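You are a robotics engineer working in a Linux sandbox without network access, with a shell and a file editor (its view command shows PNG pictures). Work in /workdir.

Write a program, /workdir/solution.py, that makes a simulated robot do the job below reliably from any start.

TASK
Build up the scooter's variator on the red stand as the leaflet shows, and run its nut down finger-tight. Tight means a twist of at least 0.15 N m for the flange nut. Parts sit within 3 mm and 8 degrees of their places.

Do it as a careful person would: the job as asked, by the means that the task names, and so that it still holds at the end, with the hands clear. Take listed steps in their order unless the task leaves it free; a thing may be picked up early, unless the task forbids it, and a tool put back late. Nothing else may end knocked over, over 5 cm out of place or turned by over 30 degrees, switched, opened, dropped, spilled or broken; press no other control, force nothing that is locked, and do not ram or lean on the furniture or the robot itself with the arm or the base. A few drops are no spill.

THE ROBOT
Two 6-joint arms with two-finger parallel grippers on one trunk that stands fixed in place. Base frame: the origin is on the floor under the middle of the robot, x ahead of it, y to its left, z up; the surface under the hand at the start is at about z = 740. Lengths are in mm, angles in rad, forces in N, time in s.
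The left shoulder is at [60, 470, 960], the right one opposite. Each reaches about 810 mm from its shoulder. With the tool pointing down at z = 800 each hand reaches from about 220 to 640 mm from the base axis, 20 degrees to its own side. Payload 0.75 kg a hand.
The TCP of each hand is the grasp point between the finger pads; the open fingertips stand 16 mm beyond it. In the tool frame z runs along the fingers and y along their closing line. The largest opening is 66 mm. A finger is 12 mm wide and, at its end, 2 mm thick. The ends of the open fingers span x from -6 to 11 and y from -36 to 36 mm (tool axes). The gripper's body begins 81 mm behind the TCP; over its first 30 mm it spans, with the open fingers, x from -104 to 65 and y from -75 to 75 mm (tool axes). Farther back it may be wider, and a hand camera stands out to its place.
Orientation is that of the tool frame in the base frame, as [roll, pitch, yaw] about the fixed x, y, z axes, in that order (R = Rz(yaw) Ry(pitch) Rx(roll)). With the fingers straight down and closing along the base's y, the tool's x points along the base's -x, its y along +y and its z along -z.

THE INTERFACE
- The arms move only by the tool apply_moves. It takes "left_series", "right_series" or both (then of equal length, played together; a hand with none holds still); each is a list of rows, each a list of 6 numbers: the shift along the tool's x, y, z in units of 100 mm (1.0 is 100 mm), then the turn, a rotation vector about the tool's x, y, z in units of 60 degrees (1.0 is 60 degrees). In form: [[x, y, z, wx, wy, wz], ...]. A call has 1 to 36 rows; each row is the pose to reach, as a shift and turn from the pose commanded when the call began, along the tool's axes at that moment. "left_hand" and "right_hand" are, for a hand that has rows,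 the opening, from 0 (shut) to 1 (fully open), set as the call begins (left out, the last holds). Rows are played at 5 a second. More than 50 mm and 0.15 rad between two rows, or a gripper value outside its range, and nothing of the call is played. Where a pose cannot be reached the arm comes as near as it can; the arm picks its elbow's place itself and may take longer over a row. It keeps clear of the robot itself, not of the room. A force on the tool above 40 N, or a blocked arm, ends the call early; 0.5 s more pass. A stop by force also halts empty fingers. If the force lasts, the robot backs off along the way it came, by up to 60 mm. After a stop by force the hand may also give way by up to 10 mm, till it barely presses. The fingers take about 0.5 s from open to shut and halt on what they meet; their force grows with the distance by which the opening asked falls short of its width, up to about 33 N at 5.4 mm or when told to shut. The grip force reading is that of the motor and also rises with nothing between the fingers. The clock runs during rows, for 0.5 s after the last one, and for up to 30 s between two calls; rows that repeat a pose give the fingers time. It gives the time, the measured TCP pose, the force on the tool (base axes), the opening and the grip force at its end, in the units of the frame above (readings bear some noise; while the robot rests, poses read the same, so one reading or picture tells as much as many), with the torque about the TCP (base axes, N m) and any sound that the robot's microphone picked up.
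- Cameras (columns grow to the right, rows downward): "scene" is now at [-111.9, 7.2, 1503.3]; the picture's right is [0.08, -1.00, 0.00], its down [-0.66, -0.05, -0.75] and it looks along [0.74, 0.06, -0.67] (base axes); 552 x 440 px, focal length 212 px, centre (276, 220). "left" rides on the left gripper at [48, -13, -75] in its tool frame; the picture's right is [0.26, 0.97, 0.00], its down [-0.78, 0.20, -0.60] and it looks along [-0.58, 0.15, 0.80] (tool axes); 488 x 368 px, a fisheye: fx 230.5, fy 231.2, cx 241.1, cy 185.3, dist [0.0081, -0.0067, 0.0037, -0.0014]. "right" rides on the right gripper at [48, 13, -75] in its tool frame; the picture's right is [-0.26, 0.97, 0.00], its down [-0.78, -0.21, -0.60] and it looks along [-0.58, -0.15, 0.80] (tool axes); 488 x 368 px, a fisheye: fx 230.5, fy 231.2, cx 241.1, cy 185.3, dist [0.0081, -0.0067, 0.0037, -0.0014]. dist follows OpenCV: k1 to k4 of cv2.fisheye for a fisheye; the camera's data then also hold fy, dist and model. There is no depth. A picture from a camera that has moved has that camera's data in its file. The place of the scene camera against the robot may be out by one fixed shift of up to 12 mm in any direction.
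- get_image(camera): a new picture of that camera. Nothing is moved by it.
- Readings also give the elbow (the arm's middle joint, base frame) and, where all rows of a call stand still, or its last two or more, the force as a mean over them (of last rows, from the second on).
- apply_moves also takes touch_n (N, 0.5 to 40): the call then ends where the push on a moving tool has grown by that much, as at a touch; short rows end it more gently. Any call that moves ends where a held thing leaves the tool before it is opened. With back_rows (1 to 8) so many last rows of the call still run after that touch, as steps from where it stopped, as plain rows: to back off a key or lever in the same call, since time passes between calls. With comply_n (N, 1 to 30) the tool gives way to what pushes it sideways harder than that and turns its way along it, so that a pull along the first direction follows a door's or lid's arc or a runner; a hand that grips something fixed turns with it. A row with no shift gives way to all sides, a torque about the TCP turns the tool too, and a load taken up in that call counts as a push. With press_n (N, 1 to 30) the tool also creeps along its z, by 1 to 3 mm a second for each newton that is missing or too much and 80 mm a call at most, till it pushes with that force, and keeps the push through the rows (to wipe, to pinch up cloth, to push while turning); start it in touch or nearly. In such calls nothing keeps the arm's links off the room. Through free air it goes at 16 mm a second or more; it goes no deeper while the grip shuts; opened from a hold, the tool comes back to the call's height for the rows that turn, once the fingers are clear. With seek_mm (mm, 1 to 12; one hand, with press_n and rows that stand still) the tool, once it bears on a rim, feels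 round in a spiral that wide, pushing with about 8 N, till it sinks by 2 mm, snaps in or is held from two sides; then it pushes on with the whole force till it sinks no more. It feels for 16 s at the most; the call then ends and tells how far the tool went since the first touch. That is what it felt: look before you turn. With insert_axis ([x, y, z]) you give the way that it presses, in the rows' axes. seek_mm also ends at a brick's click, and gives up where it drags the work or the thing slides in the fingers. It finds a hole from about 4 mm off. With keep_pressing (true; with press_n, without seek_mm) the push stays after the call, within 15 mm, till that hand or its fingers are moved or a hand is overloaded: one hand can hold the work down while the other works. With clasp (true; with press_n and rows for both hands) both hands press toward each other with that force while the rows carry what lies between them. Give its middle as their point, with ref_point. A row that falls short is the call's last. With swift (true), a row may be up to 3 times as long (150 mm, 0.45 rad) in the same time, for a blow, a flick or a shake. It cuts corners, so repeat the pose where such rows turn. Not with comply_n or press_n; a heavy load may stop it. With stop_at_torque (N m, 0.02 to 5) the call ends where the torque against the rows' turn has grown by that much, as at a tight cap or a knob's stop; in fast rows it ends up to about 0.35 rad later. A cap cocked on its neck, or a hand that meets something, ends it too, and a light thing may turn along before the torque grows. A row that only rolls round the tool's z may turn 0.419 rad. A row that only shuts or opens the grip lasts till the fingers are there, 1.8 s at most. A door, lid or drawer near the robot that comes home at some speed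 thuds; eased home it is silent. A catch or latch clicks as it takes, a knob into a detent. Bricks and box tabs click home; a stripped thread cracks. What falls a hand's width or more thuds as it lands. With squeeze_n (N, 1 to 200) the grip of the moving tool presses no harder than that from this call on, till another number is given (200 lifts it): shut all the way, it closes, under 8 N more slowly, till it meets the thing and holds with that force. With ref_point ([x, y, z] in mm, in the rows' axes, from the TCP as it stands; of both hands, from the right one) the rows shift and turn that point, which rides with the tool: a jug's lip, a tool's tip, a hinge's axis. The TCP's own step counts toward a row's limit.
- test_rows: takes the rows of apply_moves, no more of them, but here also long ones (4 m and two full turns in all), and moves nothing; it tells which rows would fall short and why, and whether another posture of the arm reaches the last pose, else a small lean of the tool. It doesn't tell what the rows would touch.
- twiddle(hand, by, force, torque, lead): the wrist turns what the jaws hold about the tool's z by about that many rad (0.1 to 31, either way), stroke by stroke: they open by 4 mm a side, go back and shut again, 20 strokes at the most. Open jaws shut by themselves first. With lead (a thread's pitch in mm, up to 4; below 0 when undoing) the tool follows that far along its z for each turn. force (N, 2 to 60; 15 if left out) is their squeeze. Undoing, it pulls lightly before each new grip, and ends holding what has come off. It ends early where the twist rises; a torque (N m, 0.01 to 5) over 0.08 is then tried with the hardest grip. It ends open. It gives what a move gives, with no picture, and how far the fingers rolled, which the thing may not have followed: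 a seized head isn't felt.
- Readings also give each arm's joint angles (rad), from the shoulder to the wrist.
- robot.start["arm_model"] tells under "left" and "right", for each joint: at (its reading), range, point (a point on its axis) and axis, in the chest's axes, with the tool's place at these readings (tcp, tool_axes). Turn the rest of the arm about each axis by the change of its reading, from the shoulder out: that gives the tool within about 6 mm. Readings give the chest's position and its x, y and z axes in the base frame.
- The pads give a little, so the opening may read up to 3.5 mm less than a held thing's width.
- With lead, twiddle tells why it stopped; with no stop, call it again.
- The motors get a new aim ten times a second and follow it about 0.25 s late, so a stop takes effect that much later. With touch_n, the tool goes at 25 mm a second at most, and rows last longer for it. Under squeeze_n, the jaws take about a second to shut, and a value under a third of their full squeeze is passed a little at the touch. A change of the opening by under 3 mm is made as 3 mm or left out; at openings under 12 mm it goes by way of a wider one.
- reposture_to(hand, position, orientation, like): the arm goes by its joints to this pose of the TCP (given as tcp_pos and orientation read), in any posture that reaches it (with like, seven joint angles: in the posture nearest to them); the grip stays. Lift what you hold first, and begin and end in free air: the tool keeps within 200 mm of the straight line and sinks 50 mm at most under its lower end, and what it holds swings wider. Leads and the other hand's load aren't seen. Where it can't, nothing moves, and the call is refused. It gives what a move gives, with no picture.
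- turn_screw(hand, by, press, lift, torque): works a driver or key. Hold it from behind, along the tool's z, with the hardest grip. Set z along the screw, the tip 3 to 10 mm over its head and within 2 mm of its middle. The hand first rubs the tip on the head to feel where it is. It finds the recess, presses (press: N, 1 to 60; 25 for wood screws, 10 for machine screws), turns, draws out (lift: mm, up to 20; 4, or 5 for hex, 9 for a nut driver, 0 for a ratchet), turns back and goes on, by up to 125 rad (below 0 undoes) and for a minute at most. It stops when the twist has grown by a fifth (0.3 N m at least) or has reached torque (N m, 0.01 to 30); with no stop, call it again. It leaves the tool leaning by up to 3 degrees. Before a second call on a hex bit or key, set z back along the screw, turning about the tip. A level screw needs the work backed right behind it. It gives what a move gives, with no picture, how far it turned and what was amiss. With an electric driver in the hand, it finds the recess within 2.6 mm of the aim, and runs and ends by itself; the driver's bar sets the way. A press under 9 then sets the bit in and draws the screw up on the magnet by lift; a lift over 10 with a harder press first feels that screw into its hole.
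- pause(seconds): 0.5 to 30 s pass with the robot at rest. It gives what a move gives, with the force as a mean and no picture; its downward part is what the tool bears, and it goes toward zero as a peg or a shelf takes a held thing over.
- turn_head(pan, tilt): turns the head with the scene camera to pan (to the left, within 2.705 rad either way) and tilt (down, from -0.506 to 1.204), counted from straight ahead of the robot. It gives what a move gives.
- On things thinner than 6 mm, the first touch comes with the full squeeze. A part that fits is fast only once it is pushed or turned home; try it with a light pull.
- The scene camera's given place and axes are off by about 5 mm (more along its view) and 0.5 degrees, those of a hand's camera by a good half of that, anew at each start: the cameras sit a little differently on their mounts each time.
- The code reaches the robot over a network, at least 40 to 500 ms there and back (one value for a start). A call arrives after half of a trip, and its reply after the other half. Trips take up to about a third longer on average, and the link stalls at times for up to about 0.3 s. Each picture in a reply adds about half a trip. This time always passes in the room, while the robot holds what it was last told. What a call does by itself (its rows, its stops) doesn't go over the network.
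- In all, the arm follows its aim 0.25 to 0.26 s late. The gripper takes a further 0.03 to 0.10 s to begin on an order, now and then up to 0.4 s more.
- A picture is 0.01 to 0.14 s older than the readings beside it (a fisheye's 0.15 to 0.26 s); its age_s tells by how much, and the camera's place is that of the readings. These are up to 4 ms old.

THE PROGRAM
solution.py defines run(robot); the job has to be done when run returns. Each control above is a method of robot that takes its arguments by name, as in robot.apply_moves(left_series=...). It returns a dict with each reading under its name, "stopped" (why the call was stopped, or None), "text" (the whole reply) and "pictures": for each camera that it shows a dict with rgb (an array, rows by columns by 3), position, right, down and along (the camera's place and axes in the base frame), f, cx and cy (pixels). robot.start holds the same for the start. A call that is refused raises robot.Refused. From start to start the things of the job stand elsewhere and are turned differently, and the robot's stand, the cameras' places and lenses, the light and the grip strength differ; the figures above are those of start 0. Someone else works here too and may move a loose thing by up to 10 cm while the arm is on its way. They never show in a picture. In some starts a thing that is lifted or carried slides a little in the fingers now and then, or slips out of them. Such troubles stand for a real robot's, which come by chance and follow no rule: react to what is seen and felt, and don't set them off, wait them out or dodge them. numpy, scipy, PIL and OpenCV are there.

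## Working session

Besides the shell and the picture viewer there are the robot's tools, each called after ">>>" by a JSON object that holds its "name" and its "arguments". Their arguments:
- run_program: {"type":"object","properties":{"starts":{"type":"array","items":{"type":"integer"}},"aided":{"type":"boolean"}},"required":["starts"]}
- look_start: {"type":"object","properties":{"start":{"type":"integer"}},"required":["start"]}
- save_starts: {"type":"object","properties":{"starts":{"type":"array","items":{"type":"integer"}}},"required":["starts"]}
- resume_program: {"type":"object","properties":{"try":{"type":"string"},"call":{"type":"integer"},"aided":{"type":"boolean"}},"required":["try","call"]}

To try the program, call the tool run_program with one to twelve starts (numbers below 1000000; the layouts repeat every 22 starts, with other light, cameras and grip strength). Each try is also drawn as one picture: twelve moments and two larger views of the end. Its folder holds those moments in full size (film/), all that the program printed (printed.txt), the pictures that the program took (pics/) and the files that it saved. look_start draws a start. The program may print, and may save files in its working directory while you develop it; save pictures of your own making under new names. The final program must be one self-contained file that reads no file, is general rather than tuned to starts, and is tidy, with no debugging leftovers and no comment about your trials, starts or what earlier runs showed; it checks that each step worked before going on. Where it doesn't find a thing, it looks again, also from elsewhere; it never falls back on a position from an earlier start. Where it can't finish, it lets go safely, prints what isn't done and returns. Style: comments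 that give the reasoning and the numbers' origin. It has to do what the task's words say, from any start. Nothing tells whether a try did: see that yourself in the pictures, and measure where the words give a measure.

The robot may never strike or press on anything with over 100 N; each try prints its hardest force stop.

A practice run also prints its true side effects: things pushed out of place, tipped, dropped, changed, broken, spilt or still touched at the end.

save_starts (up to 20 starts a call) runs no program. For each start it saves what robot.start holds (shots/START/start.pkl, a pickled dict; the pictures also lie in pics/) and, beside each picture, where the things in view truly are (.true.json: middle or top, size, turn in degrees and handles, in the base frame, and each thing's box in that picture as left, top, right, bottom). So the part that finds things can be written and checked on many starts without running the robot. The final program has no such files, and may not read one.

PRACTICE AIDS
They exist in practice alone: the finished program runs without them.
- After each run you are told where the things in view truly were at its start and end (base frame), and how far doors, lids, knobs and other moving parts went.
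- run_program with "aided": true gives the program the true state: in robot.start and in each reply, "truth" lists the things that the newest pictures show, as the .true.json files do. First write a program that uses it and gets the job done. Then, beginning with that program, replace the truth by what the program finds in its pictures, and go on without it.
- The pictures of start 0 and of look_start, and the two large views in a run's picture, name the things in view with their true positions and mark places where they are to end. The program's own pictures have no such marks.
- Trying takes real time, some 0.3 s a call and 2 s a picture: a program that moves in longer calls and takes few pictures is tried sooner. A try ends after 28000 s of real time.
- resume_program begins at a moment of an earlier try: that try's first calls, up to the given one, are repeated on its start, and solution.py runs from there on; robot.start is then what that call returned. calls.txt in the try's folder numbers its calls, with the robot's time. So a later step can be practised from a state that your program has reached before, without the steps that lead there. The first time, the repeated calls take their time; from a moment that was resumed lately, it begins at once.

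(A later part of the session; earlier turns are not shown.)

```bash
cd /workdir && cat src/j_job.py
```

```text
# ---------------------------------------------------------------- the job

PATIENCE = 3600  # s; the job takes about 1200 s when nothing goes wrong


class Worker:
    """Moves the arms about the bench and keeps the picture of the bench up to date."""

    def __init__(self, robot):
        self.robot = robot
        self.arms = [Arm(robot, hand) for hand in HANDS]
        self.bench = Bench()
        self.planner = Planner(self.bench, self.arms)
        self.sightings, self.stay, self.sweeps = [], 0, 0
        self.carried = None  # the part last taken, with its grasp

    def mind_the_time(self):
        if max(arm.reply["t"] for arm in self.arms) > PATIENCE:
            raise TimeoutError("too much has gone wrong")

    # ------------------------------------------------------------ getting about

    def raised(self, arm, q, z):
        """The posture with the tool at least at height z, drawn in where the reach demands."""
        T = arm.at(q)
        inward = unit((SHOULDER[arm.hand] - T[:3, 3]) * [1, 1, 0])
        for back in range(0, 200, 4):
            higher = arm.joints(pose(inward * back + UP * max(z - T[2, 3], 0)) @ T, -0.07)
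            if higher is not None:
                return higher
        return q

    def route(self, arm, goal, opening):
        """Up, across by the joints and down again, as low as leaves 14 mm of room."""
        solids, opening = self.bench.solids(), max(opening, arm.width)

        def room(q):
            return self.bench.clearance(arm.at(q), opening, solids, arm.held)

        def between(a, b):
            n = int(np.abs((b - a) * [28, 28, 20, 10, 10, 7.5]).max()) + 1  # about 20 mm apart
            return [a + (b - a) * (i + 1) / n for i in range(n)]

        ends = arm.tool[2, 3], arm.at(goal)[2, 3]
        tight = min(room(arm.q), room(goal)) - 1
        best = (-np.inf, None)
        for z in [min(ends)] + list(np.arange(max(ends), max(max(ends), 960) + 1, 20)):
            a, b = self.raised(arm, arm.q, z), self.raised(arm, goal, z)
            lifts, across = between(arm.q, a) + between(b, goal), between(a, b)
            spare = min(min(map(room, across)) - 14, min(map(room, lifts)) - min(tight, 5))
            if spare > best[0]:
                best = spare, [a, b, goal]
            if spare >= 0:
                break
        return best[1]

    def travel(self, arm, T, opening=None):
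        goal = arm.joints(T)
        if goal is None:
            raise Trouble("a pose is out of reach")
        for other in self.arms:
            if other is not arm and norm((other.tool - T)[:2, 3]) < 380:
                self.park(other)
        for _ in range(3):
            if not arm.follow(self.route(arm, goal, opening or 0), opening=opening):
                arm.glide(shift(z=20) @ arm.tool)
            elif norm((arm.tool - T)[:3, 3]) < 25:
                print("   arrived", D6(gap(arm.tool, T))) if norm((arm.tool - T)[:3, 3]) > 6 else None  #D
                return
            print("   short", D6(gap(arm.tool, T)), arm.read, goal)  #D
        raise Trouble("the arm does not get to where it was sent")

    def park(self, arm):
        home = shift(300, arm.side * 440, 960) @ DOWN
        if norm((arm.tool - home)[:3, 3]) > 40:
            arm.follow(self.route(arm, arm.joints(home), 0))

    def viewpoint(self, arm, p, distance, lean=10, swing=0, off=15):
        """A free pose from which p shows, so many degrees from the tool's axis, before the fingers."""
        sight = turn(unit(np.cross(UP, -arm.mount[:3, 3])) * off * DEG)[:3, 2]
        outward = heading(p - SHOULDER[arm.hand])
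        solids = self.bench.solids()
        options = itertools.product((0, 30, 70), range(0, 60, 10), (0, 25, -25, 60, -60))
        for farther, more, aside in sorted(options, key=lambda o: o[0] + o[1] + abs(o[2]) / 2):
            T = rz(outward + (swing + aside) * DEG) @ ry(-(lean + more) * DEG) @ DOWN
            T = pose(p - carry(T, arm.mount[:3, 3] + (distance + farther) * sight)) @ T
            if arm.joints(T, 0.05) is not None and self.bench.clearance(T, 66, solids, arm.held) > 12:
                eye = carry(T, arm.mount[:3, 3])
                sightline = eye + np.outer(np.linspace(0, 1 - 25 / distance, 30), p - eye)
                if self.bench.stand is None or self.bench.from_stud(p) < RIM \
                        or self.bench.room(sightline, np.zeros(30), self.bench.assembly()) > 8:
                    return T
        return None

    def view_of(self, arm, p, distance, **options):
        T = self.viewpoint(arm, p, distance, **options)
        if T is None:
            return None
        self.travel(arm, T, opening=None if arm.held else 66)
        return arm.look()

    # ------------------------------------------------------------ the stand and the calibration

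    def fitted_solids(self):
        return self.bench.assembly()[1:]

    def sight(self, view, search=0.0):
        """The stand's pose as this picture shows it, or None; it also serves the calibration."""
        fit = sight_stand(view, self.bench.stand, self.fitted_solids(), search)
        print("  stand in", view.index, view.arm.hand, "%.2f" % fit.agree, fit.count, D6(gap(fit.T, self.bench.stand)))  #D
        dev_mark(view, "stand", fit.T)  #D
        if fit.agree < 0.55 or fit.count < 120:
            return None
        self.sightings.append(Sighting(view, fit, self.stay))
        return fit.T

    def recalibrate(self):
        self.bench.stand = calibrate(self.arms, self.sightings[:16] + self.sightings[16:][-16:])

    def sweep_bench(self):
        """Pictures of all the bench that the arms can reach, each time from other places."""
        views, n = [], self.sweeps
        self.sweeps += 1
        for arm in self.arms:
            for x, y in (290, 370), (450, 400), (600, 340), (610, 110), (440, 150), (300, 110):
                p = np.array([x + 30 * np.sin(2 * n), arm.side * (y + 40 * np.sin(n)), TABLE])
                views.append(self.view_of(arm, p, 250, lean=5, swing=25 * np.sin(4 * n), off=8))
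            self.park(arm)
        return [view for view in views if view]

    def find_stand(self, views):
        """Find the stand, and calibrate both arms on it."""
        fits = [(discover_stand(Colours(view)), view) for view in views]
        fits = [(fit.agree * min(fit.count / 700, 1), fit.T) for fit, _ in fits if fit]
        print("discover", [(round(s, 2), P6(T)) for s, T in fits])  #D
        if not fits or max(score for score, _ in fits) < 0.4:
            return False
        T = max(fits, key=lambda item: item[0])[1]
        self.bench.stand = shift(T[0, 3], T[1, 3], TABLE) @ rz(heading(T[:, 0]))
        # Views that differ in lean and roll tell the wrist's offsets apart.
        close = []
        for arm in self.arms:
            for distance, lean, swing in (190, 0, 75), (190, 35, 0), (190, 0, -75):
                close.append(self.view_of(arm, carry(self.bench.stand, 45 * UP), distance,
                                          lean=lean, swing=swing, off=5))
            self.park(arm)
        close = self.close_views = [view for view in close if view]
        seen = [(view, self.sight(view, 10 * DEG)) for view in close]
        seen = [(view, T) for view, T in seen if T is not None]
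        if {view.arm for view, _ in seen} != set(self.arms):
            self.sightings.clear()
            return False
        marks = [sum(likeness(view, MARKS, [T @ rz(k * PI / 3)], 0.8)[0] for view, T in seen)
                 for k in range(6)]
        print("marks", np.array(marks))  #D
        for sighting in self.sightings:
            sighting.seen = sighting.seen @ rz(np.argmax(marks) * PI / 3)
        self.recalibrate()
        # With the cameras placed better, the fits are made anew, and in the wide views too.
        self.sightings.clear()
        for view in close + views:
            if norm(view.eye - self.bench.stand[:3, 3]) < 340:
                self.sight(view.place(), 3 * DEG)
        self.recalibrate()
        return True

    # ------------------------------------------------------------ the loose parts

    def take_stock(self, wide, close):
        """List what lies about, from wide views of the bench and close views of the stand."""
        pictures = [Colours(view.place()) for view in wide + close]
        if not self.bench.fixtures:
            self.bench.find_leaflet(pictures)
        self.bench.chart(pictures)
        for kind in "plate", "boss":
            if not self.bench.seats(kind) and not self.candidates(kind):
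                note_steel_part(pictures, self.bench, kind, pictures[len(wide):])
        note_small_parts(pictures, self.bench)
        for colours in pictures:
            forget_missing(colours, self.bench)
        print([(p.kind or p.colour, p.p.round().tolist()) for p in self.bench.parts])  #D

    def get_to_know(self):
        for _ in range(3):
            views = self.sweep_bench()
            for arm in self.arms:
                arm.find_fingers([view for view in views if view.arm is arm])
            if self.find_stand([view.place() for view in views]):
                return self.take_stock(views, self.close_views)
        raise Trouble("the red stand was not found")

    def nearer_arm(self, p):
        return min(self.arms, key=lambda arm: norm((p - SHOULDER[arm.hand])[:2]))

    def examine(self, part):
        """Tell from close by what a part is and how it lies. False if it is not there."""
        self.mind_the_time()
        bench, grey = self.bench, part.colour == "grey"
        kinds = [part.kind] if grey else [kind for kind in COLOUR if COLOUR[kind] == part.colour]
        arm, size = self.nearer_arm(part.p), SHAPES[kinds[0]].radius
        strayed = bench.at_stand(part)
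        around, pictures, fits = [], [], []
        for swing in 0, 65, -65:
            view = self.view_of(arm, part.p, 125 + size, swing=swing)
            if view is None:
                continue
            around.append(Colours(view))
            colours = around[-1].among(bench.assembly())
            spots = [view.on_level(view.pixel(p), part.p[2])
                     for p, _, _ in patches(colours, bench, part.colour, part)]
            spots = [p for p in spots if norm(p - part.p) < size + 14]
            if grey and strayed:  # there it makes no patch of its own
                spots.append(part.p)
            if not spots:
                if pictures or strayed:
                    continue
                break
            pictures.append(colours)
            found = recognise(colours, kinds, min(spots, key=lambda p: norm(p - part.p)), bench)
            fits += distinct(found + ([track(colours, part.kind, part.T)] if part.kind else []), 4)
            if len(pictures) > 1:
                fits = [cross_check(pictures, fit) for fit in fits]
            fits = distinct(fits, 4)
            print("  examine", view.index, [(f.kind, "%.2f" % f.score, P6(f.T)) for f in fits[:2]])  #D
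            dev_mark(view, fits[0].kind, fits[0].T, "%.2f" % fits[0].score)  #D
            lead = fits[0].score - max([fit.score for fit in fits[1:]] + [0])
            # Steel mirrors, and near a board's edge the height is open: both need two pictures.
            plain = not grey and not strayed and len(bench.floors(part.p, size + 3)) == 1
            if (fits[0].score > 0.45 and lead > 0.04 if len(pictures) > 1 else
                    fits[0].score > 0.6 and lead > 0.1 and plain):
                break
        bench.parts.remove(part)
        fit = fits[0] if fits else None
        if fit and any(norm((fit.T - T)[:3, 3]) < 5 for _, T in bench.assembly()):
            fit = None  # that one is built in already
        # A coloured thing that keeps showing badly is still there, so the best guess has to do.
        if fit and fit.score > (0.25 if grey or part.failures < 2 else 0.08):
            part.kind, part.T = fit.kind, resting(pictures[-1].view, fit, bench)
            # The same thing may have been listed twice, from two sides.
            bench.parts = [other for other in bench.parts if other.colour != part.colour
                           or norm((other.p - part.p)[:2]) > 11] + [part]
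        elif grey:
            bench.decoys.append(part.p)
        elif fit and part.failures < 2:
            part.kind, part.failures = None, part.failures + 1
            bench.parts.append(part)
        for colours in around:
            forget_missing(colours, bench)
        note_small_parts(around[-1:], bench)
        return part in bench.parts and part.kind is not None

    def check_hold(self, arm, kind, grasp):
        """Measure how the part sits in the fingers now. Returns the picture that showed it."""
        view = arm.look()
        view.held = None
        colours, shape, expected = Colours(view.place()), SHAPES[kind], view.tool @ inv(grasp.T)
        # Faces that lie flat on the pads leave a part free only to slide and to swing between them.
        prior = spread((2.5, 0.8, 2.5), 10 if grasp.rough else (0.8, 10, 0.8), view.tool)

        def best(starts):
            return max((refit(colours, kind, T, prior, (5, 4, 3, 3, 2, 2)) for T in starts),
                       key=lambda fit: fit.score)

        fit = best([expected, sweep(view, shape, expected, 0.05, 1.5)[0]])
        if fit.score < 0.45:  # it may have slid along the pads, or swung between them
            moves = [shift(x, 0, z) @ pose(PAD) @ ry(angle * DEG) @ pose(-PAD)
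                     for x in (-4, 0, 4) for z in (0, 5) for angle in (-20, 0, 20)]
            slid = best([view.tool @ move @ inv(grasp.T) for move in moves])
            fit = slid if slid.score > fit.score + 0.1 else fit
        print("  hold", view.index, "w %.1f" % arm.width, "%.2f %.2f %d" % (fit.score, fit.agree, fit.count), D6(gap(inv(view.tool) @ fit.T, inv(grasp.T))))  #D
        dev_mark(view, kind, fit.T, "hold %.2f" % fit.score)  #D
        grasp.seen = fit.score > 0.3
        if grasp.seen:
            grasp.T = inv(fit.T) @ view.tool
        arm.held = view.held = shape, inv(grasp.T)
        return view.place()

    def take(self, part, arm, grasp, opening):
        """Pick a part up. False if it was no longer where it had been seen, or did not come."""
        lift = max(ENTRY[part.kind] * (self.bench.from_stud(part.p) < RIM), 30)
        self.travel(arm, part.T @ grasp.T @ shift(z=-30), opening)
        colours = Colours(arm.look()).among(self.bench.assembly())
        fit = track(colours, part.kind, part.T)
        print("  pre-grasp", colours.view.index, "%.2f" % fit.score, D6(gap(fit.T, part.T)))  #D
        dev_mark(colours.view, part.kind, fit.T, "pre %.2f" % fit.score)  #D
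        if fit.score > 0.3:
            part.T = fit.T
        elif part.failures < 2:  # a part that stays put but shows badly is taken all the same
            return False
        T = part.T @ grasp.T
        for back in 14, 0:
            arm.glide(T @ shift(z=-back), spacing=5)
            arm.settle(T @ shift(z=-back))
        print("  at grasp", D6(gap(inv(T) @ arm.tool, np.eye(4))))  #D
        # Closing draws the part to the middle, but leaves it as it lay in the other directions.
        off = inv(T) @ arm.tool
        grasp.T = grasp.T @ shift(off[0, 3], 0, off[2, 3])
        arm.grip(0)
        if grasp.holds(arm.width):
            arm.glide(shift(z=lift) @ T, spacing=6)
            if grasp.holds(arm.width):
                self.bench.parts.remove(part)
                self.carried = part, grasp
                self.check_hold(arm, part.kind, grasp)
                return True
            if arm.width > 4:
                arm.glide(shift(z=3) @ T, spacing=6, free=False)
        print(f"the {part.kind} is not in the fingers as planned")
        part.misses.append(T)
        self.let_go(arm, max(opening, arm.width + 6))
        return False

    def let_go(self, arm, opening, away=30):
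        arm.held = None
        arm.grip(opening)
        arm.withdraw(arm.tool @ shift(z=-away))

    def lay(self, arm, keep_clear=()):
        """Set the held part down on the mat, as near to the way it goes in as can be."""
        part, grasp = self.carried
        spots, solids = self.planner.spots(arm, part, keep_clear), self.bench.solids()
        T = self.planner.laying(arm, part, grasp, spots, solids)[1]
        if not spots:
            raise Trouble(f"there is no place to put the {part.kind}")
        if T is None:  # it sits askew in the fingers, and has to settle as it will
            T = pose(spots[0]) @ DOWN @ inv(grasp.T)
            T = shift(z=max(foot(SHAPES[part.kind], T) + TABLE - T[2, 3], 17)) @ T
        self.planner.shunned.append(T[:2, 3])  # till the place has proved good
        self.travel(arm, shift(z=22) @ T @ grasp.T)
        self.check_hold(arm, part.kind, grasp)
        arm.glide(shift(z=3) @ T @ grasp.T, spacing=5)
        arm.press(2, 7)
        part.T, part.laid = arm.tool @ inv(grasp.T), part.laid + 1
        part.failures, part.misses = 0, []
        if part.p[2] - foot(SHAPES[part.kind], part.T) > TABLE + 12:
            raise Trouble(f"the {part.kind} does not get down to the mat")
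        self.planner.shunned.pop()
        print("  laid", P6(part.T), "foot %.1f" % (part.p[2] - foot(SHAPES[part.kind], part.T)), "lean %.0f" % lean(arm.tool))  #D
        self.let_go(arm, arm.width + 10)
        self.bench.parts.append(part)

    def clear_away(self, part, keep_clear):
        """Move a part that is in the way to a free place."""
        if part in self.bench.parts and self.examine(part):
            plan = self.planner.plan(part, False, keep_clear)
            if plan and self.take(part, *plan[:3]):
                self.lay(plan[0], keep_clear)
            else:
                part.failures += 1

    def candidates(self, kind):
        found = [part for part in self.bench.parts
                 if part.kind == kind or part.kind is None and part.colour == COLOUR[kind]]
        return sorted(found, key=lambda part: (part.failures, self.bench.from_stud(part.p) > RIM,
                                               -part.laid, part.kind is None, part.p[0]))

    def fetch(self, kind):
        """Get a part into a hand, held so that it can be built in. Returns arm and grasp."""
        for _ in range(16):
            if not self.candidates(kind):
                raise Trouble(f"no {kind} is in sight")
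            part = self.candidates(kind)[0]
            if not self.examine(part) or part.kind != kind:
                continue
            plan = self.planner.plan(part)
            if plan and self.take(part, *plan[:3]):
                arm, grasp, _, direct = plan
                cost = self.planner.seating(arm, kind, grasp, self.bench.solids())[0]
                if direct and cost < np.inf and (grasp.seen or part.laid > 2):
                    return arm, grasp
                self.lay(arm)
                continue
            part.failures += 1
            if plan is None and part.failures > 3:
                break
            if plan is None and part.failures > 1:  # its neighbours may leave the fingers no room
                for other in [other for other in self.bench.parts if other is not part]:
                    if norm(other.p - part.p) < other.solid[0].radius + part.solid[0].radius + 25:
                        self.clear_away(other, [part.p[:2]])
        raise Trouble(f"the {kind} could not be picked up")
```

```bash
cd /workdir && cat src/f_colour.py src/h_find.py
```

```text
# ---------------------------------------------------------------- colours

class Colours:
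    """The pixels of a hand camera's picture, sorted by their colour against the bench mat's."""

    def __init__(self, view):
        soft = cv2.GaussianBlur(view.rgb, (0, 0), 0.7)
        logs = np.log(soft + 8)
        red, blue, light = logs[..., 0] - logs[..., 1], logs[..., 2] - logs[..., 1], soft[..., 1]
        rows, columns = np.indices(light.shape)
        uv = np.dstack([columns, rows])
        self.rays = view.ray(uv[::2, ::2])
        self.view, self.backdrop = view, None
        self.open = view.inside(uv, 2) & ~self.covered(view.screens, 2)
        # The mat is the bluest large thing on the bench; ratios to it cancel the colour cast.
        arm, lit = view.arm, self.open & (light > 60)
        if arm.mat is None:
            usual = np.percentile((blue - red)[lit & (view.on_level(uv, TABLE)[..., 0] > 250)], 80)
        else:
            usual = arm.mat[1] - arm.mat[0]
        bluish = lit & (np.abs(blue - red - usual) < 0.09)
        if bluish.sum() > 3000 or arm.mat is None:
            arm.mat = [np.median(c[bluish]) for c in (red, blue, light)]
        red, blue, light = red - arm.mat[0], blue - arm.mat[1], light / arm.mat[2]
        red = np.where(soft[..., 0] > 243, np.maximum(red, 0.23), red)  # overexposure hides red
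        self.light = light
        # In a patch of sunlight all colours are washed out to the camera's white.
        white = max(np.percentile(soft[..., 1], 99.8), 200)
        self.glare = (soft[..., 1] > 0.9 * white) & (light > 1.7)
        # Measured (red, blue) against the mat: wood (0.38, -0.4; overexposed 0.24, -0.31), rollers
        # and brass (0.45, -0.8 to -1.4; in a glare 0.25, -0.5), slides (-0.3, -0.7), the stand's
        # foot (1.2, -0.1) and steel (0.18, -0.04).
        self.mat = self.open & (red < 0.1) & (blue > -0.15) & (light > 0.35)
        self.wood = self.open & (red > 0.2) & (red < 0.62) & (blue < -0.27) & (blue > -0.66)
        self.masks = {
            "yellow": (red > 0.15) & (blue < np.minimum(-0.08 - 1.5 * red, -0.45)) & (light > 0.2),
            "green": (red < 0.1) & (blue < -0.22) & (red + blue < -0.42),
            "grey": (red > 0.1) & (red < 0.31) & (blue > -0.22) & (blue < 0.1),
            "red": (red > 0.75) & (blue > -0.4) & (light > 0.15)}
        for mask in self.masks.values():
            mask &= self.open

    def among(self, solids):
        """This picture, for fitting a part that these solids may partly hide."""
        colours = copy.copy(self)
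        colours.view, colours.backdrop = copy.copy(self.view), None
        colours.view.screens = self.view.screens + solids
        return colours

    def hides(self, shape, T):
        """For each edge point of the stand behind a solid: 1 if it is gone, 0 if it shows as usual."""
        view = copy.copy(self.view)
        stands = [place for other, place in view.screens if other is STAND]
        if not stands:
            return np.zeros(0)
        if self.backdrop is None:
            view.screens = [solid for solid in view.screens if solid[0] is not STAND]
            points, tangents = view.edges(STAND, stands[0])
            points = carry(stands[0], points)
            uv, normal = view.across(points, tangents @ stands[0][:3, :3].T)
            shows = view.runs_along(uv[None], normal, 1.2)[0] if len(uv) else np.zeros(0)
            self.backdrop = points - view.eye, 1 - shows / 0.6  # plain edges give about 0.6
        ways, gone = self.backdrop
        return gone[view.reach(unit(ways), [(shape, T)]) < np.linalg.norm(ways, axis=1) - 2]

    def covered(self, solids, grow=0):
        """The pixels behind which some solids lie, and so many pixels round them."""
        hit = np.isfinite(self.view.reach(self.rays.reshape(-1, 3), solids))
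        hit = np.kron(hit.reshape(self.rays.shape[:2]), np.ones((2, 2), np.uint8))
        return cv2.dilate(hit, np.ones((2 * grow + 1,) * 2, np.uint8)) > 0

    def blobs(self, mask, z):
        """Each patch of a mask: its middle at height z, its area there (mm2), its pixels."""
        count, labels, stats, centres = cv2.connectedComponentsWithStats(mask.astype(np.uint8))
        for i in range(1, count):
            if stats[i, cv2.CC_STAT_AREA] >= 12:
                p = self.view.on_level(centres[i], z)
                scale = norm(p - self.view.eye) / self.view.f[0]
                yield p, stats[i, cv2.CC_STAT_AREA] * scale ** 2, labels == i


# ---------------------------------------------------------------- finding things in pictures

# The ways each part can rest: which of its own directions points up, and how many quarter
# turns it is from the way it goes in.
RESTS = {"boss": [((0, 0, 1), 0), ((1, 0, 0), 1)],
         "roller": [((1, 0, 0), 0), ((0, 0, 1), 1)],
         "plate": [((0, 0, 1), 0)],
         "nut": [((0, 0, 1), 0), ((0, 1, 0.2), 1), ((0, 0, -1), 2)],
         "slide": [((0, 0, 1), 0), ((1, 0, 0), 1), ((-1, 0, 0), 1), ((0, 1, 0), 1),
                   ((0, -1, 0), 1), ((0, 0, -1), 2)]}
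# The turn about its own z after which a part looks the same.
SYMMETRY = {"boss": 0, "roller": 0, "plate": 120 * DEG, "nut": 60 * DEG, "slide": 2 * PI}


def upright(up):
    """The least turn that makes this direction point up."""
    up = unit(up)
    axis = np.cross(up, UP) if abs(up[2]) < 0.9999 else np.array([1.0, 0, 0])
    return turn(unit(axis) * np.arccos(np.clip(up[2], -1, 1)))


def attitudes(kind, ups, step):
    """All the different looks of a part with one of these directions up, step apart."""
    for up in ups:
        if abs(unit(up)[2]) > 0.9999:
            period = SYMMETRY[kind]
        else:
            period = PI if SYMMETRY[kind] == 0 and up[2] == 0 else 2 * PI
        for yaw in np.arange(0, period + 1e-6 - step / 2 * (period > 0), step):
            yield rz(yaw) @ upright(up)


def askew(kind):
    """Directions that may point up when a part leans on something."""
    if SYMMETRY[kind] == 0:
        return [(np.sin(a), 0, np.cos(a)) for a in np.radians([22, 45, 68])]
    if kind == "slide":
        return [up for up in itertools.product((-1, 0, 1), repeat=3) if np.abs(up).sum() > 1]
    tilts = [11] if kind == "plate" else [22, 45]
    turns = np.arange(0, SYMMETRY[kind] - 0.01, 30 * DEG)
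    return [(np.sin(a) * np.cos(b), np.sin(a) * np.sin(b), np.cos(a))
            for a in np.radians(tilts) for b in turns]


def foot(shape, T):
    """How far a posed shape reaches below its origin."""
    return -(shape.corners @ T[2, :3]).min()


def overlap(colours, kind, T):
    """The share of the part's outline, and of the band round it, that has the right colour."""
    view, shape = colours.view, SHAPES[kind]
    if kind == "boss":  # it mirrors whatever is round it, but it does hide the stand's edges
        gone = colours.hides(shape, T)
        return np.clip((gone.sum() + 4) / (len(gone) + 4) / 0.8, 0, 1)
    uv = view.pixel(carry(T, shape.corners))
    low = np.maximum(uv.min(0).astype(int) - 4, 0)
    high = np.minimum(uv.max(0).astype(int) + 6, view.rgb.shape[1::-1])
    if (high - low < 3).any():
        return 0.0
    window = np.s_[low[1]:high[1], low[0]:high[0]]
    rays = view.ray(np.dstack(np.mgrid[window][::-1]).reshape(-1, 2))
    hit = view.reach(rays, [(shape, T)]) < view.reach(rays, view.screens)
    hit = hit.reshape(high[::-1] - low[::-1])
    hit, mask = map(ndimage.binary_fill_holes, (hit, colours.masks[COLOUR[kind]][window]))
    mask = np.where(colours.glare[window], hit, mask)
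    counted = ndimage.binary_dilation(hit, iterations=4) & colours.open[window]
    return (hit & mask & counted).sum() / (((hit | mask) & counted).sum() + 10)


def refit(colours, kind, T, prior, spans=(4, 3, 3, 2, 2)):
    """The fit near T, with a score from 0 to 1 for edges and colour together."""
    fit = fit_edges([colours.view], SHAPES[kind], T, prior, spans)
    fit.kind = kind
    fit.score = fit.agree * overlap(colours, kind, fit.T) * min(fit.count / 30, 1)
    return fit


def hypotheses(colours, kind, uv, floors, ups, loose, keep=6):
    """The best fits of a part that shows at pixel uv and touches one of these floors."""
    view, shape = colours.view, SHAPES[kind]
    found = []
    for R in attitudes(kind, ups, 8 * DEG if kind == "plate" else 20 * DEG):
        for floor in floors:
            z = floor + foot(shape, R)
            T = pose(view.on_level(uv, z)) @ R
            # A patch's middle is off the part's by up to half the part's size.
            angle = (0.7 if kind == "boss" else 0.3) * shape.radius / norm(T[:3, 3] - view.eye)
            T, score = sweep(view, shape, T, angle, max(1.5, angle * view.f[0] / 6))
            found.append((score, pose(view.on_level(view.pixel(T[:3, 3]), z), T[:3, :3])))
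    found.sort(key=lambda item: -item[0])
    prior = spread((5, 5, 4), (12, 12, 15)) if loose else spread((5, 5, 1.2), (2, 2, 15))
    spans = (6, 5, 4, 3, 2, 2) if loose else (4, 3, 3, 2, 2)
    return [refit(colours, kind, T, prior, spans) for _, T in found[:keep]]


def recognise(colours, kinds, p, bench, thorough=True):
    """What lies at p, and how: fits, best first."""
    uv, fits = colours.view.pixel(p), []
    for kind in kinds:
        floors = bench.floors(p, SHAPES[kind].radius + 3)
        fits += hypotheses(colours, kind, uv, floors, [up for up, _ in RESTS[kind]], kind == "plate")
    if thorough and (len(floors) > 1 or max(fit.score for fit in fits) < 0.6):
        for kind in kinds:
            for fit in hypotheses(colours, kind, uv, floors[:1] + 2, askew(kind), True):
                fit.score *= 1 if kind == "plate" else 0.92  # the freer fit must earn its place
                fits.append(fit)
    return sorted(fits, key=lambda fit: -fit.score)


def track(colours, kind, T, mm=4.0):
    """The fit of a part that lies within so many millimetres of T, at the same height."""
    view = colours.view
    found = sweep(view, SHAPES[kind], T, mm / norm(T[:3, 3] - view.eye), 1.5)[0]
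    T = pose(view.on_level(view.pixel(found[:3, 3]), T[2, 3]), T[:3, :3])
    return refit(colours, kind, T, spread((3, 3, 1.2), (2.5, 2.5, 8)))


def cross_check(pictures, fit):
    """A fit made good in several pictures at once, which also tells its height."""
    joint = fit_edges([colours.view for colours in pictures], SHAPES[fit.kind], fit.T,
                      spread(3, (4, 4, 8)), (5, 4, 3, 3, 2))
    # From one picture to the next the camera's pose errs by about 0.7 mm.
    each = [refit(colours, fit.kind, joint.T, spread(0.7, 1.5), (3, 2, 2)) for colours in pictures]
    joint.kind = fit.kind
    joint.score = np.average([one.score for one in each], weights=[one.count + 1 for one in each])
    return joint


def alike(a, b):
    """Whether two fits show the same part lying the same way in the same place."""
    if a.kind != b.kind or norm((a.T - b.T)[:3, 3]) > 5:
        return False
    turns = [gap(a.T @ spin, b.T)[3:] for spin in lookalikes(a.kind)]
    return min(map(norm, turns)) < 25 * DEG


def lookalikes(kind):
    """The turns that leave a part as it was (every 15 degrees, for a round one)."""
    if SYMMETRY[kind]:
        return [rz(a) for a in np.arange(0, 2 * PI - 0.01, SYMMETRY[kind])]
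    return [rz(a) @ rx(flip) for a in np.radians(range(0, 360, 15)) for flip in (0, PI)]


def distinct(fits, most=3):
    """The best fits that differ from each other."""
    kept = []
    for fit in sorted(fits, key=lambda fit: -fit.score):
        if len(kept) < most and not any(alike(fit, other) for other in kept):
            kept.append(fit)
    return kept


def resting(view, fit, bench):
    """A fit's pose as the grasps need it: not sunk into the bench, and a round part's x level."""
    T, shape = fit.T, SHAPES[fit.kind]
    # Blur makes a small part look smaller, and so up to 4 mm farther away.
    lowest = bench.floors(T[:3, 3], shape.radius + 3)[0] - 1 + foot(shape, T)
    if 0 < lowest - T[2, 3] < 5:
        T = pose(view.on_level(view.pixel(T[:3, 3]), lowest), T[:3, :3])
    return levelled(fit.kind, T)


def levelled(kind, T):
    if SYMMETRY[kind] or abs(T[2, 2]) > 0.97:
        return T
    x = unit(np.cross(UP, T[:3, 2]))
    return pose(T[:3, 3], np.c_[x, np.cross(T[:3, 2], x), T[:3, 2]])


def patches(colours, bench, colour, but=None):
    """The patches of a colour that nothing known accounts for: middle, area, and if it is whole."""
    view = colours.view
    # A stray yellow or green part also shows on the stand or the plate, or before the leaflet.
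    bare = [LUMP]
    if colour != "grey":
        bare += [STAND, SHAPES["plate"]] + [shape for shape, _ in bench.fixtures]
    known = [solid for solid in bench.solids(but) if solid[0] not in bare]
    mask = colours.masks[colour] & ~colours.covered(known, 3)
    # Grey also arises where wood and mat blur together, but only a pixel or two wide.
    if colour == "grey":
        mask = cv2.morphologyEx(mask.astype(np.uint8), cv2.MORPH_OPEN, np.ones((3, 3), np.uint8))
    cut = ndimage.binary_dilation(~colours.open, iterations=2)
    for p, area, pixels in colours.blobs(mask, BOARD + 4):
        ray, length = unit(p - view.eye), norm(p - view.eye)
        if view.reach(ray[None], bench.fixtures)[0] < length:  # it is only printed on the leaflet
            continue
        nearer = min(view.reach(ray[None], bench.assembly())[0] - 8, length)
        p, area = view.eye + nearer * ray, area * (nearer / length) ** 2
        if area > 90 and bench.in_bounds(p) and nearer < 400:
            yield p, area, not (pixels & cut).any()


def note_small_parts(pictures, bench):
    """List the yellow and green things, each where its nearest picture shows it."""
    for colour in "yellow", "green":
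        seen = [(norm(p - colours.view.eye), p, colours.view) for colours in pictures
                for p, area, whole in patches(colours, bench, colour) if whole and area < 1800]
        for distance, p, view in sorted(seen, key=lambda item: item[0]):
            if all(norm(np.cross(part.p - view.eye, unit(p - view.eye))) > 11 + 0.02 * distance
                   for part in bench.parts if part.colour == colour):
                if bench.from_stud(p) > RIM:
                    p = view.on_level(view.pixel(p), min(bench.floor(p), BOARD) + 8)
                bench.parts.append(Part(colour, pose(p)))


def forget_missing(colours, bench):
    """Strike off the yellow and green things that a close picture ought to show, and does not."""
    view = colours.view
    for part in list(bench.parts):
        points = part.p + np.r_[ring(4, 0, 6), ring(9, 0, 12)]
        if part.colour != "grey" and norm(part.p - view.eye) < 230 \
                and view.sees(points, bench.solids(part)).all():
            u, v = view.pixel(points).round().astype(int).T
            if colours.open[v, u].all() and not (colours.masks[part.colour] | colours.glare)[v, u].any():
                print("  forgetting", part.kind or part.colour, part.p, "in view", view.index)  #D
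                bench.parts.remove(part)


def note_steel_part(pictures, bench, kind, of_stand):
    """The plate and the boss are grey like much else, so their edges have to show as well.

    Where neither shows clearly on the bench, it may have fallen onto the stand.
    """
    least, most = (3000, 14000) if kind == "plate" else (90, 1800)
    seen = [(norm(p - colours.view.eye) + 150 * (not whole), p, colours) for colours in pictures
            for p, area, whole in patches(colours, bench, "grey") if least < area < most]
    tried, best = [], (0.25, None)
    for _, p, colours in sorted(seen, key=lambda item: item[0]):
        if sum(norm(p - other) < 25 for other in tried) >= 2 or best[0] > 0.55:
            continue
        tried.append(p)
        for fit in recognise(colours, [kind], p, bench, kind == "plate")[:2]:
            views = [c.view for c in pictures if norm(c.view.eye - p) < 380
                     and c.view.sees(fit.T[None, :3, 3], bench.assembly())[0]]
            support = sorted(sweep(view, SHAPES[kind], fit.T, 0.012, 1.5)[1] for view in views)
            score = np.sqrt(fit.score * max(sum(support[-3:]), 0) / 3)
            score *= 0.6 ** sum(norm(fit.T[:3, 3] - decoy) < 25 for decoy in bench.decoys)
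            print("  ", kind, P6(fit.T), "%.2f %.2f" % (fit.score, score), np.round(support, 2).tolist())  #D
            best = max(best, (score, fit.T), key=lambda item: item[0])
    if best[0] < 0.45 and of_stand:
        fit = rummage(of_stand, bench, kind)
        [dev_mark(colours.view, kind, fit.T, "rummage %.2f" % fit.score) for colours in of_stand]  #D
        if fit.score > max(best[0], 0.33):  # the stand's own edges give up to 0.32
            best = fit.score, levelled(kind, fit.T)
    if best[1] is not None:
        bench.parts.append(Part("grey", best[1], kind))


def lying_ways(bench, shape, starts, span):
    """Poses in which a round part may come to rest within span of the stud.

    It is put down at places 11 mm apart, and tipped this way and that while it sinks by it.
    """
    stud = bench.stand[:3, 3]
    cells = stud + np.mgrid[-200:200:2, -200:200:2, 30:31].reshape(3, -1).T
    eye = stud + 1e4 * UP
    tops = eye[2] - first_hit(eye, unit(cells - eye), bench.assembly())
    tops = ndimage.maximum_filter(np.maximum(tops, bench.floor(cells)).reshape(200, 200), 2)
    points = np.concatenate([ring(r, z, int(r) + 4) for r_in, r_out, z0, z1 in shape.tubes
                             for r in np.arange(r_out, r_in, -7)
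                             for z in np.linspace(z0, z1, int((z1 - z0) / 7) + 2)])
    places = [p for p in itertools.product(range(-132, 133, 11), repeat=2) if norm(p) < span]
    R = np.array([T[:3, :3] for T in starts] * len(places))
    places = np.repeat(places, len(starts), 0)

    def heights(R):
        x, y, z = (R @ points.T).swapaxes(0, 1)
        i, j = (((d + places[:, k, None] + 201) / 2).astype(int) for k, d in enumerate((x, y)))
        return (tops[i, j] - z).max(1)

    z = heights(R)
    for k, angle in enumerate(np.geomspace(0.25, 0.03, 50)):
        tipped = turn(angle * rz(2.4 * k)[:3, 0])[:3, :3] @ R
        lower = heights(tipped)
        R[lower < z], z = tipped[lower < z], np.minimum(z, lower)
    return [pose(np.r_[stud[:2] + p, height], attitude) for p, height, attitude in zip(places, z, R)]


def rummage(pictures, bench, kind):
    """The best fit of the plate or the boss on or against the stand, which is as grey as they."""
    pictures = [colours.among(bench.assembly()) for colours in pictures]
    views = [colours.view for colours in pictures]
    if kind == "plate":
        shape, starts, span = DISC, [np.eye(4)], RIM + 65
    else:
        shape, starts, span = SHAPES[kind], [*attitudes(kind, [UP, (1, 0, 0)], 18 * DEG)], RIM + 35
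    found = []
    for T in lying_ways(bench, shape, starts, span):
        swept = [sweep(view, shape, T, 6 / norm(T[:3, 3] - view.eye), 2) for view in views]
        hidden = sum((colours.hides(shape, T) - 0.4).sum() for colours in pictures)
        found.append((sum(score for _, score in swept) + 2 * hidden / len(shape.points),
                      max(swept, key=lambda item: item[1])[0]))
    fits = []
    for _, T in sorted(found, key=lambda item: -item[0])[:40]:
        fit = fit_edges(views, shape, T, spread(6, 10), (8, 6, 5, 4, 3, 3))
        if kind == "plate":
            fit.T = max((fit.T @ rz(a * DEG) for a in range(0, 120, 5)), key=lambda T: sum(
                likeness(view, SHAPES[kind], [T], 1.2)[0] for view in views))
        fit.kind = kind
        if not any(alike(fit, other) for other in fits):
            fits.append(cross_check(pictures, fit))
    print("  rummage", [("%.2f" % f.score, P6(f.T)) for f in distinct(fits)])  #D
    return max(fits, key=lambda fit: fit.score)


def sight_stand(view, T, screens=(), search=0.0):
    """Fit the stand near T; search is how far (rad) it may be off in the picture."""
    view = copy.copy(view)
    view.screens = view.screens + list(screens)
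    if not search:
        return fit_edges([view], STAND, T, spread(3, 1.5), (4, 3, 2, 2))
    away = T[:3, 3] - view.eye
    starts = [sweep(view, STAND, pose(farther * search * away) @ T @ rz(a * search), search)
              for a in (-0.5, 0, 0.5) for farther in (-0.3, 0, 0.3)]
    starts.sort(key=lambda item: -item[1])
    fit = max((fit_edges([view], STAND, T, spread(15, 5), (6, 4, 4, 3, 3, 2, 2, 2))
               for T, _ in starts[:3]), key=lambda fit: fit.agree)
    # From far off, the first fit may stop short.
    return sight_stand(view, fit.T, search=2 * DEG) if search > 4 * DEG else fit


def discover_stand(colours):
    """The stand's pose from one picture, but for half a turn; None if it does not show."""
    view = colours.view
    red = np.concatenate([np.zeros((0, 2))] + [
        np.argwhere(pixels)[:, ::-1] for p, area, pixels in colours.blobs(colours.masks["red"], TABLE + 11)
        if area > 300 and 250 < p[0] < 720 and abs(p[1]) < 400])
    if len(red) < 150:
        return None
    corners = view.on_level(red, TABLE + 11)[:, :2]
    middle = (np.percentile(corners, 1, 0) + np.percentile(corners, 99, 0)) / 2
    T = shift(*middle, TABLE)
    # Before the arm is calibrated, the bench may seem over a centimetre higher or lower.
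    for step, blur in (6, 2.5), (2, 1.2):
        grid = np.mgrid[-13:14, -13:14, -2:3].reshape(3, -1).T * [step, step, 0.8 * step + 2]
        poses = [shift(*d) @ T for d in grid]
        T = poses[likeness(view, ROUND, poses, blur).argmax()]
    T = fit_edges([view], ROUND, T, spread(10, 3), (4, 4, 3, 3)).T
    turns = sorted(((likeness(view, STAND, [T @ rz(a)], 1.5)[0], a)
                    for a in np.radians(range(0, 180, 3))), reverse=True)
    return max((fit_edges([view], STAND, T @ rz(a), spread(10, 4)) for _, a in turns[:4]),
               key=lambda fit: fit.agree)
```

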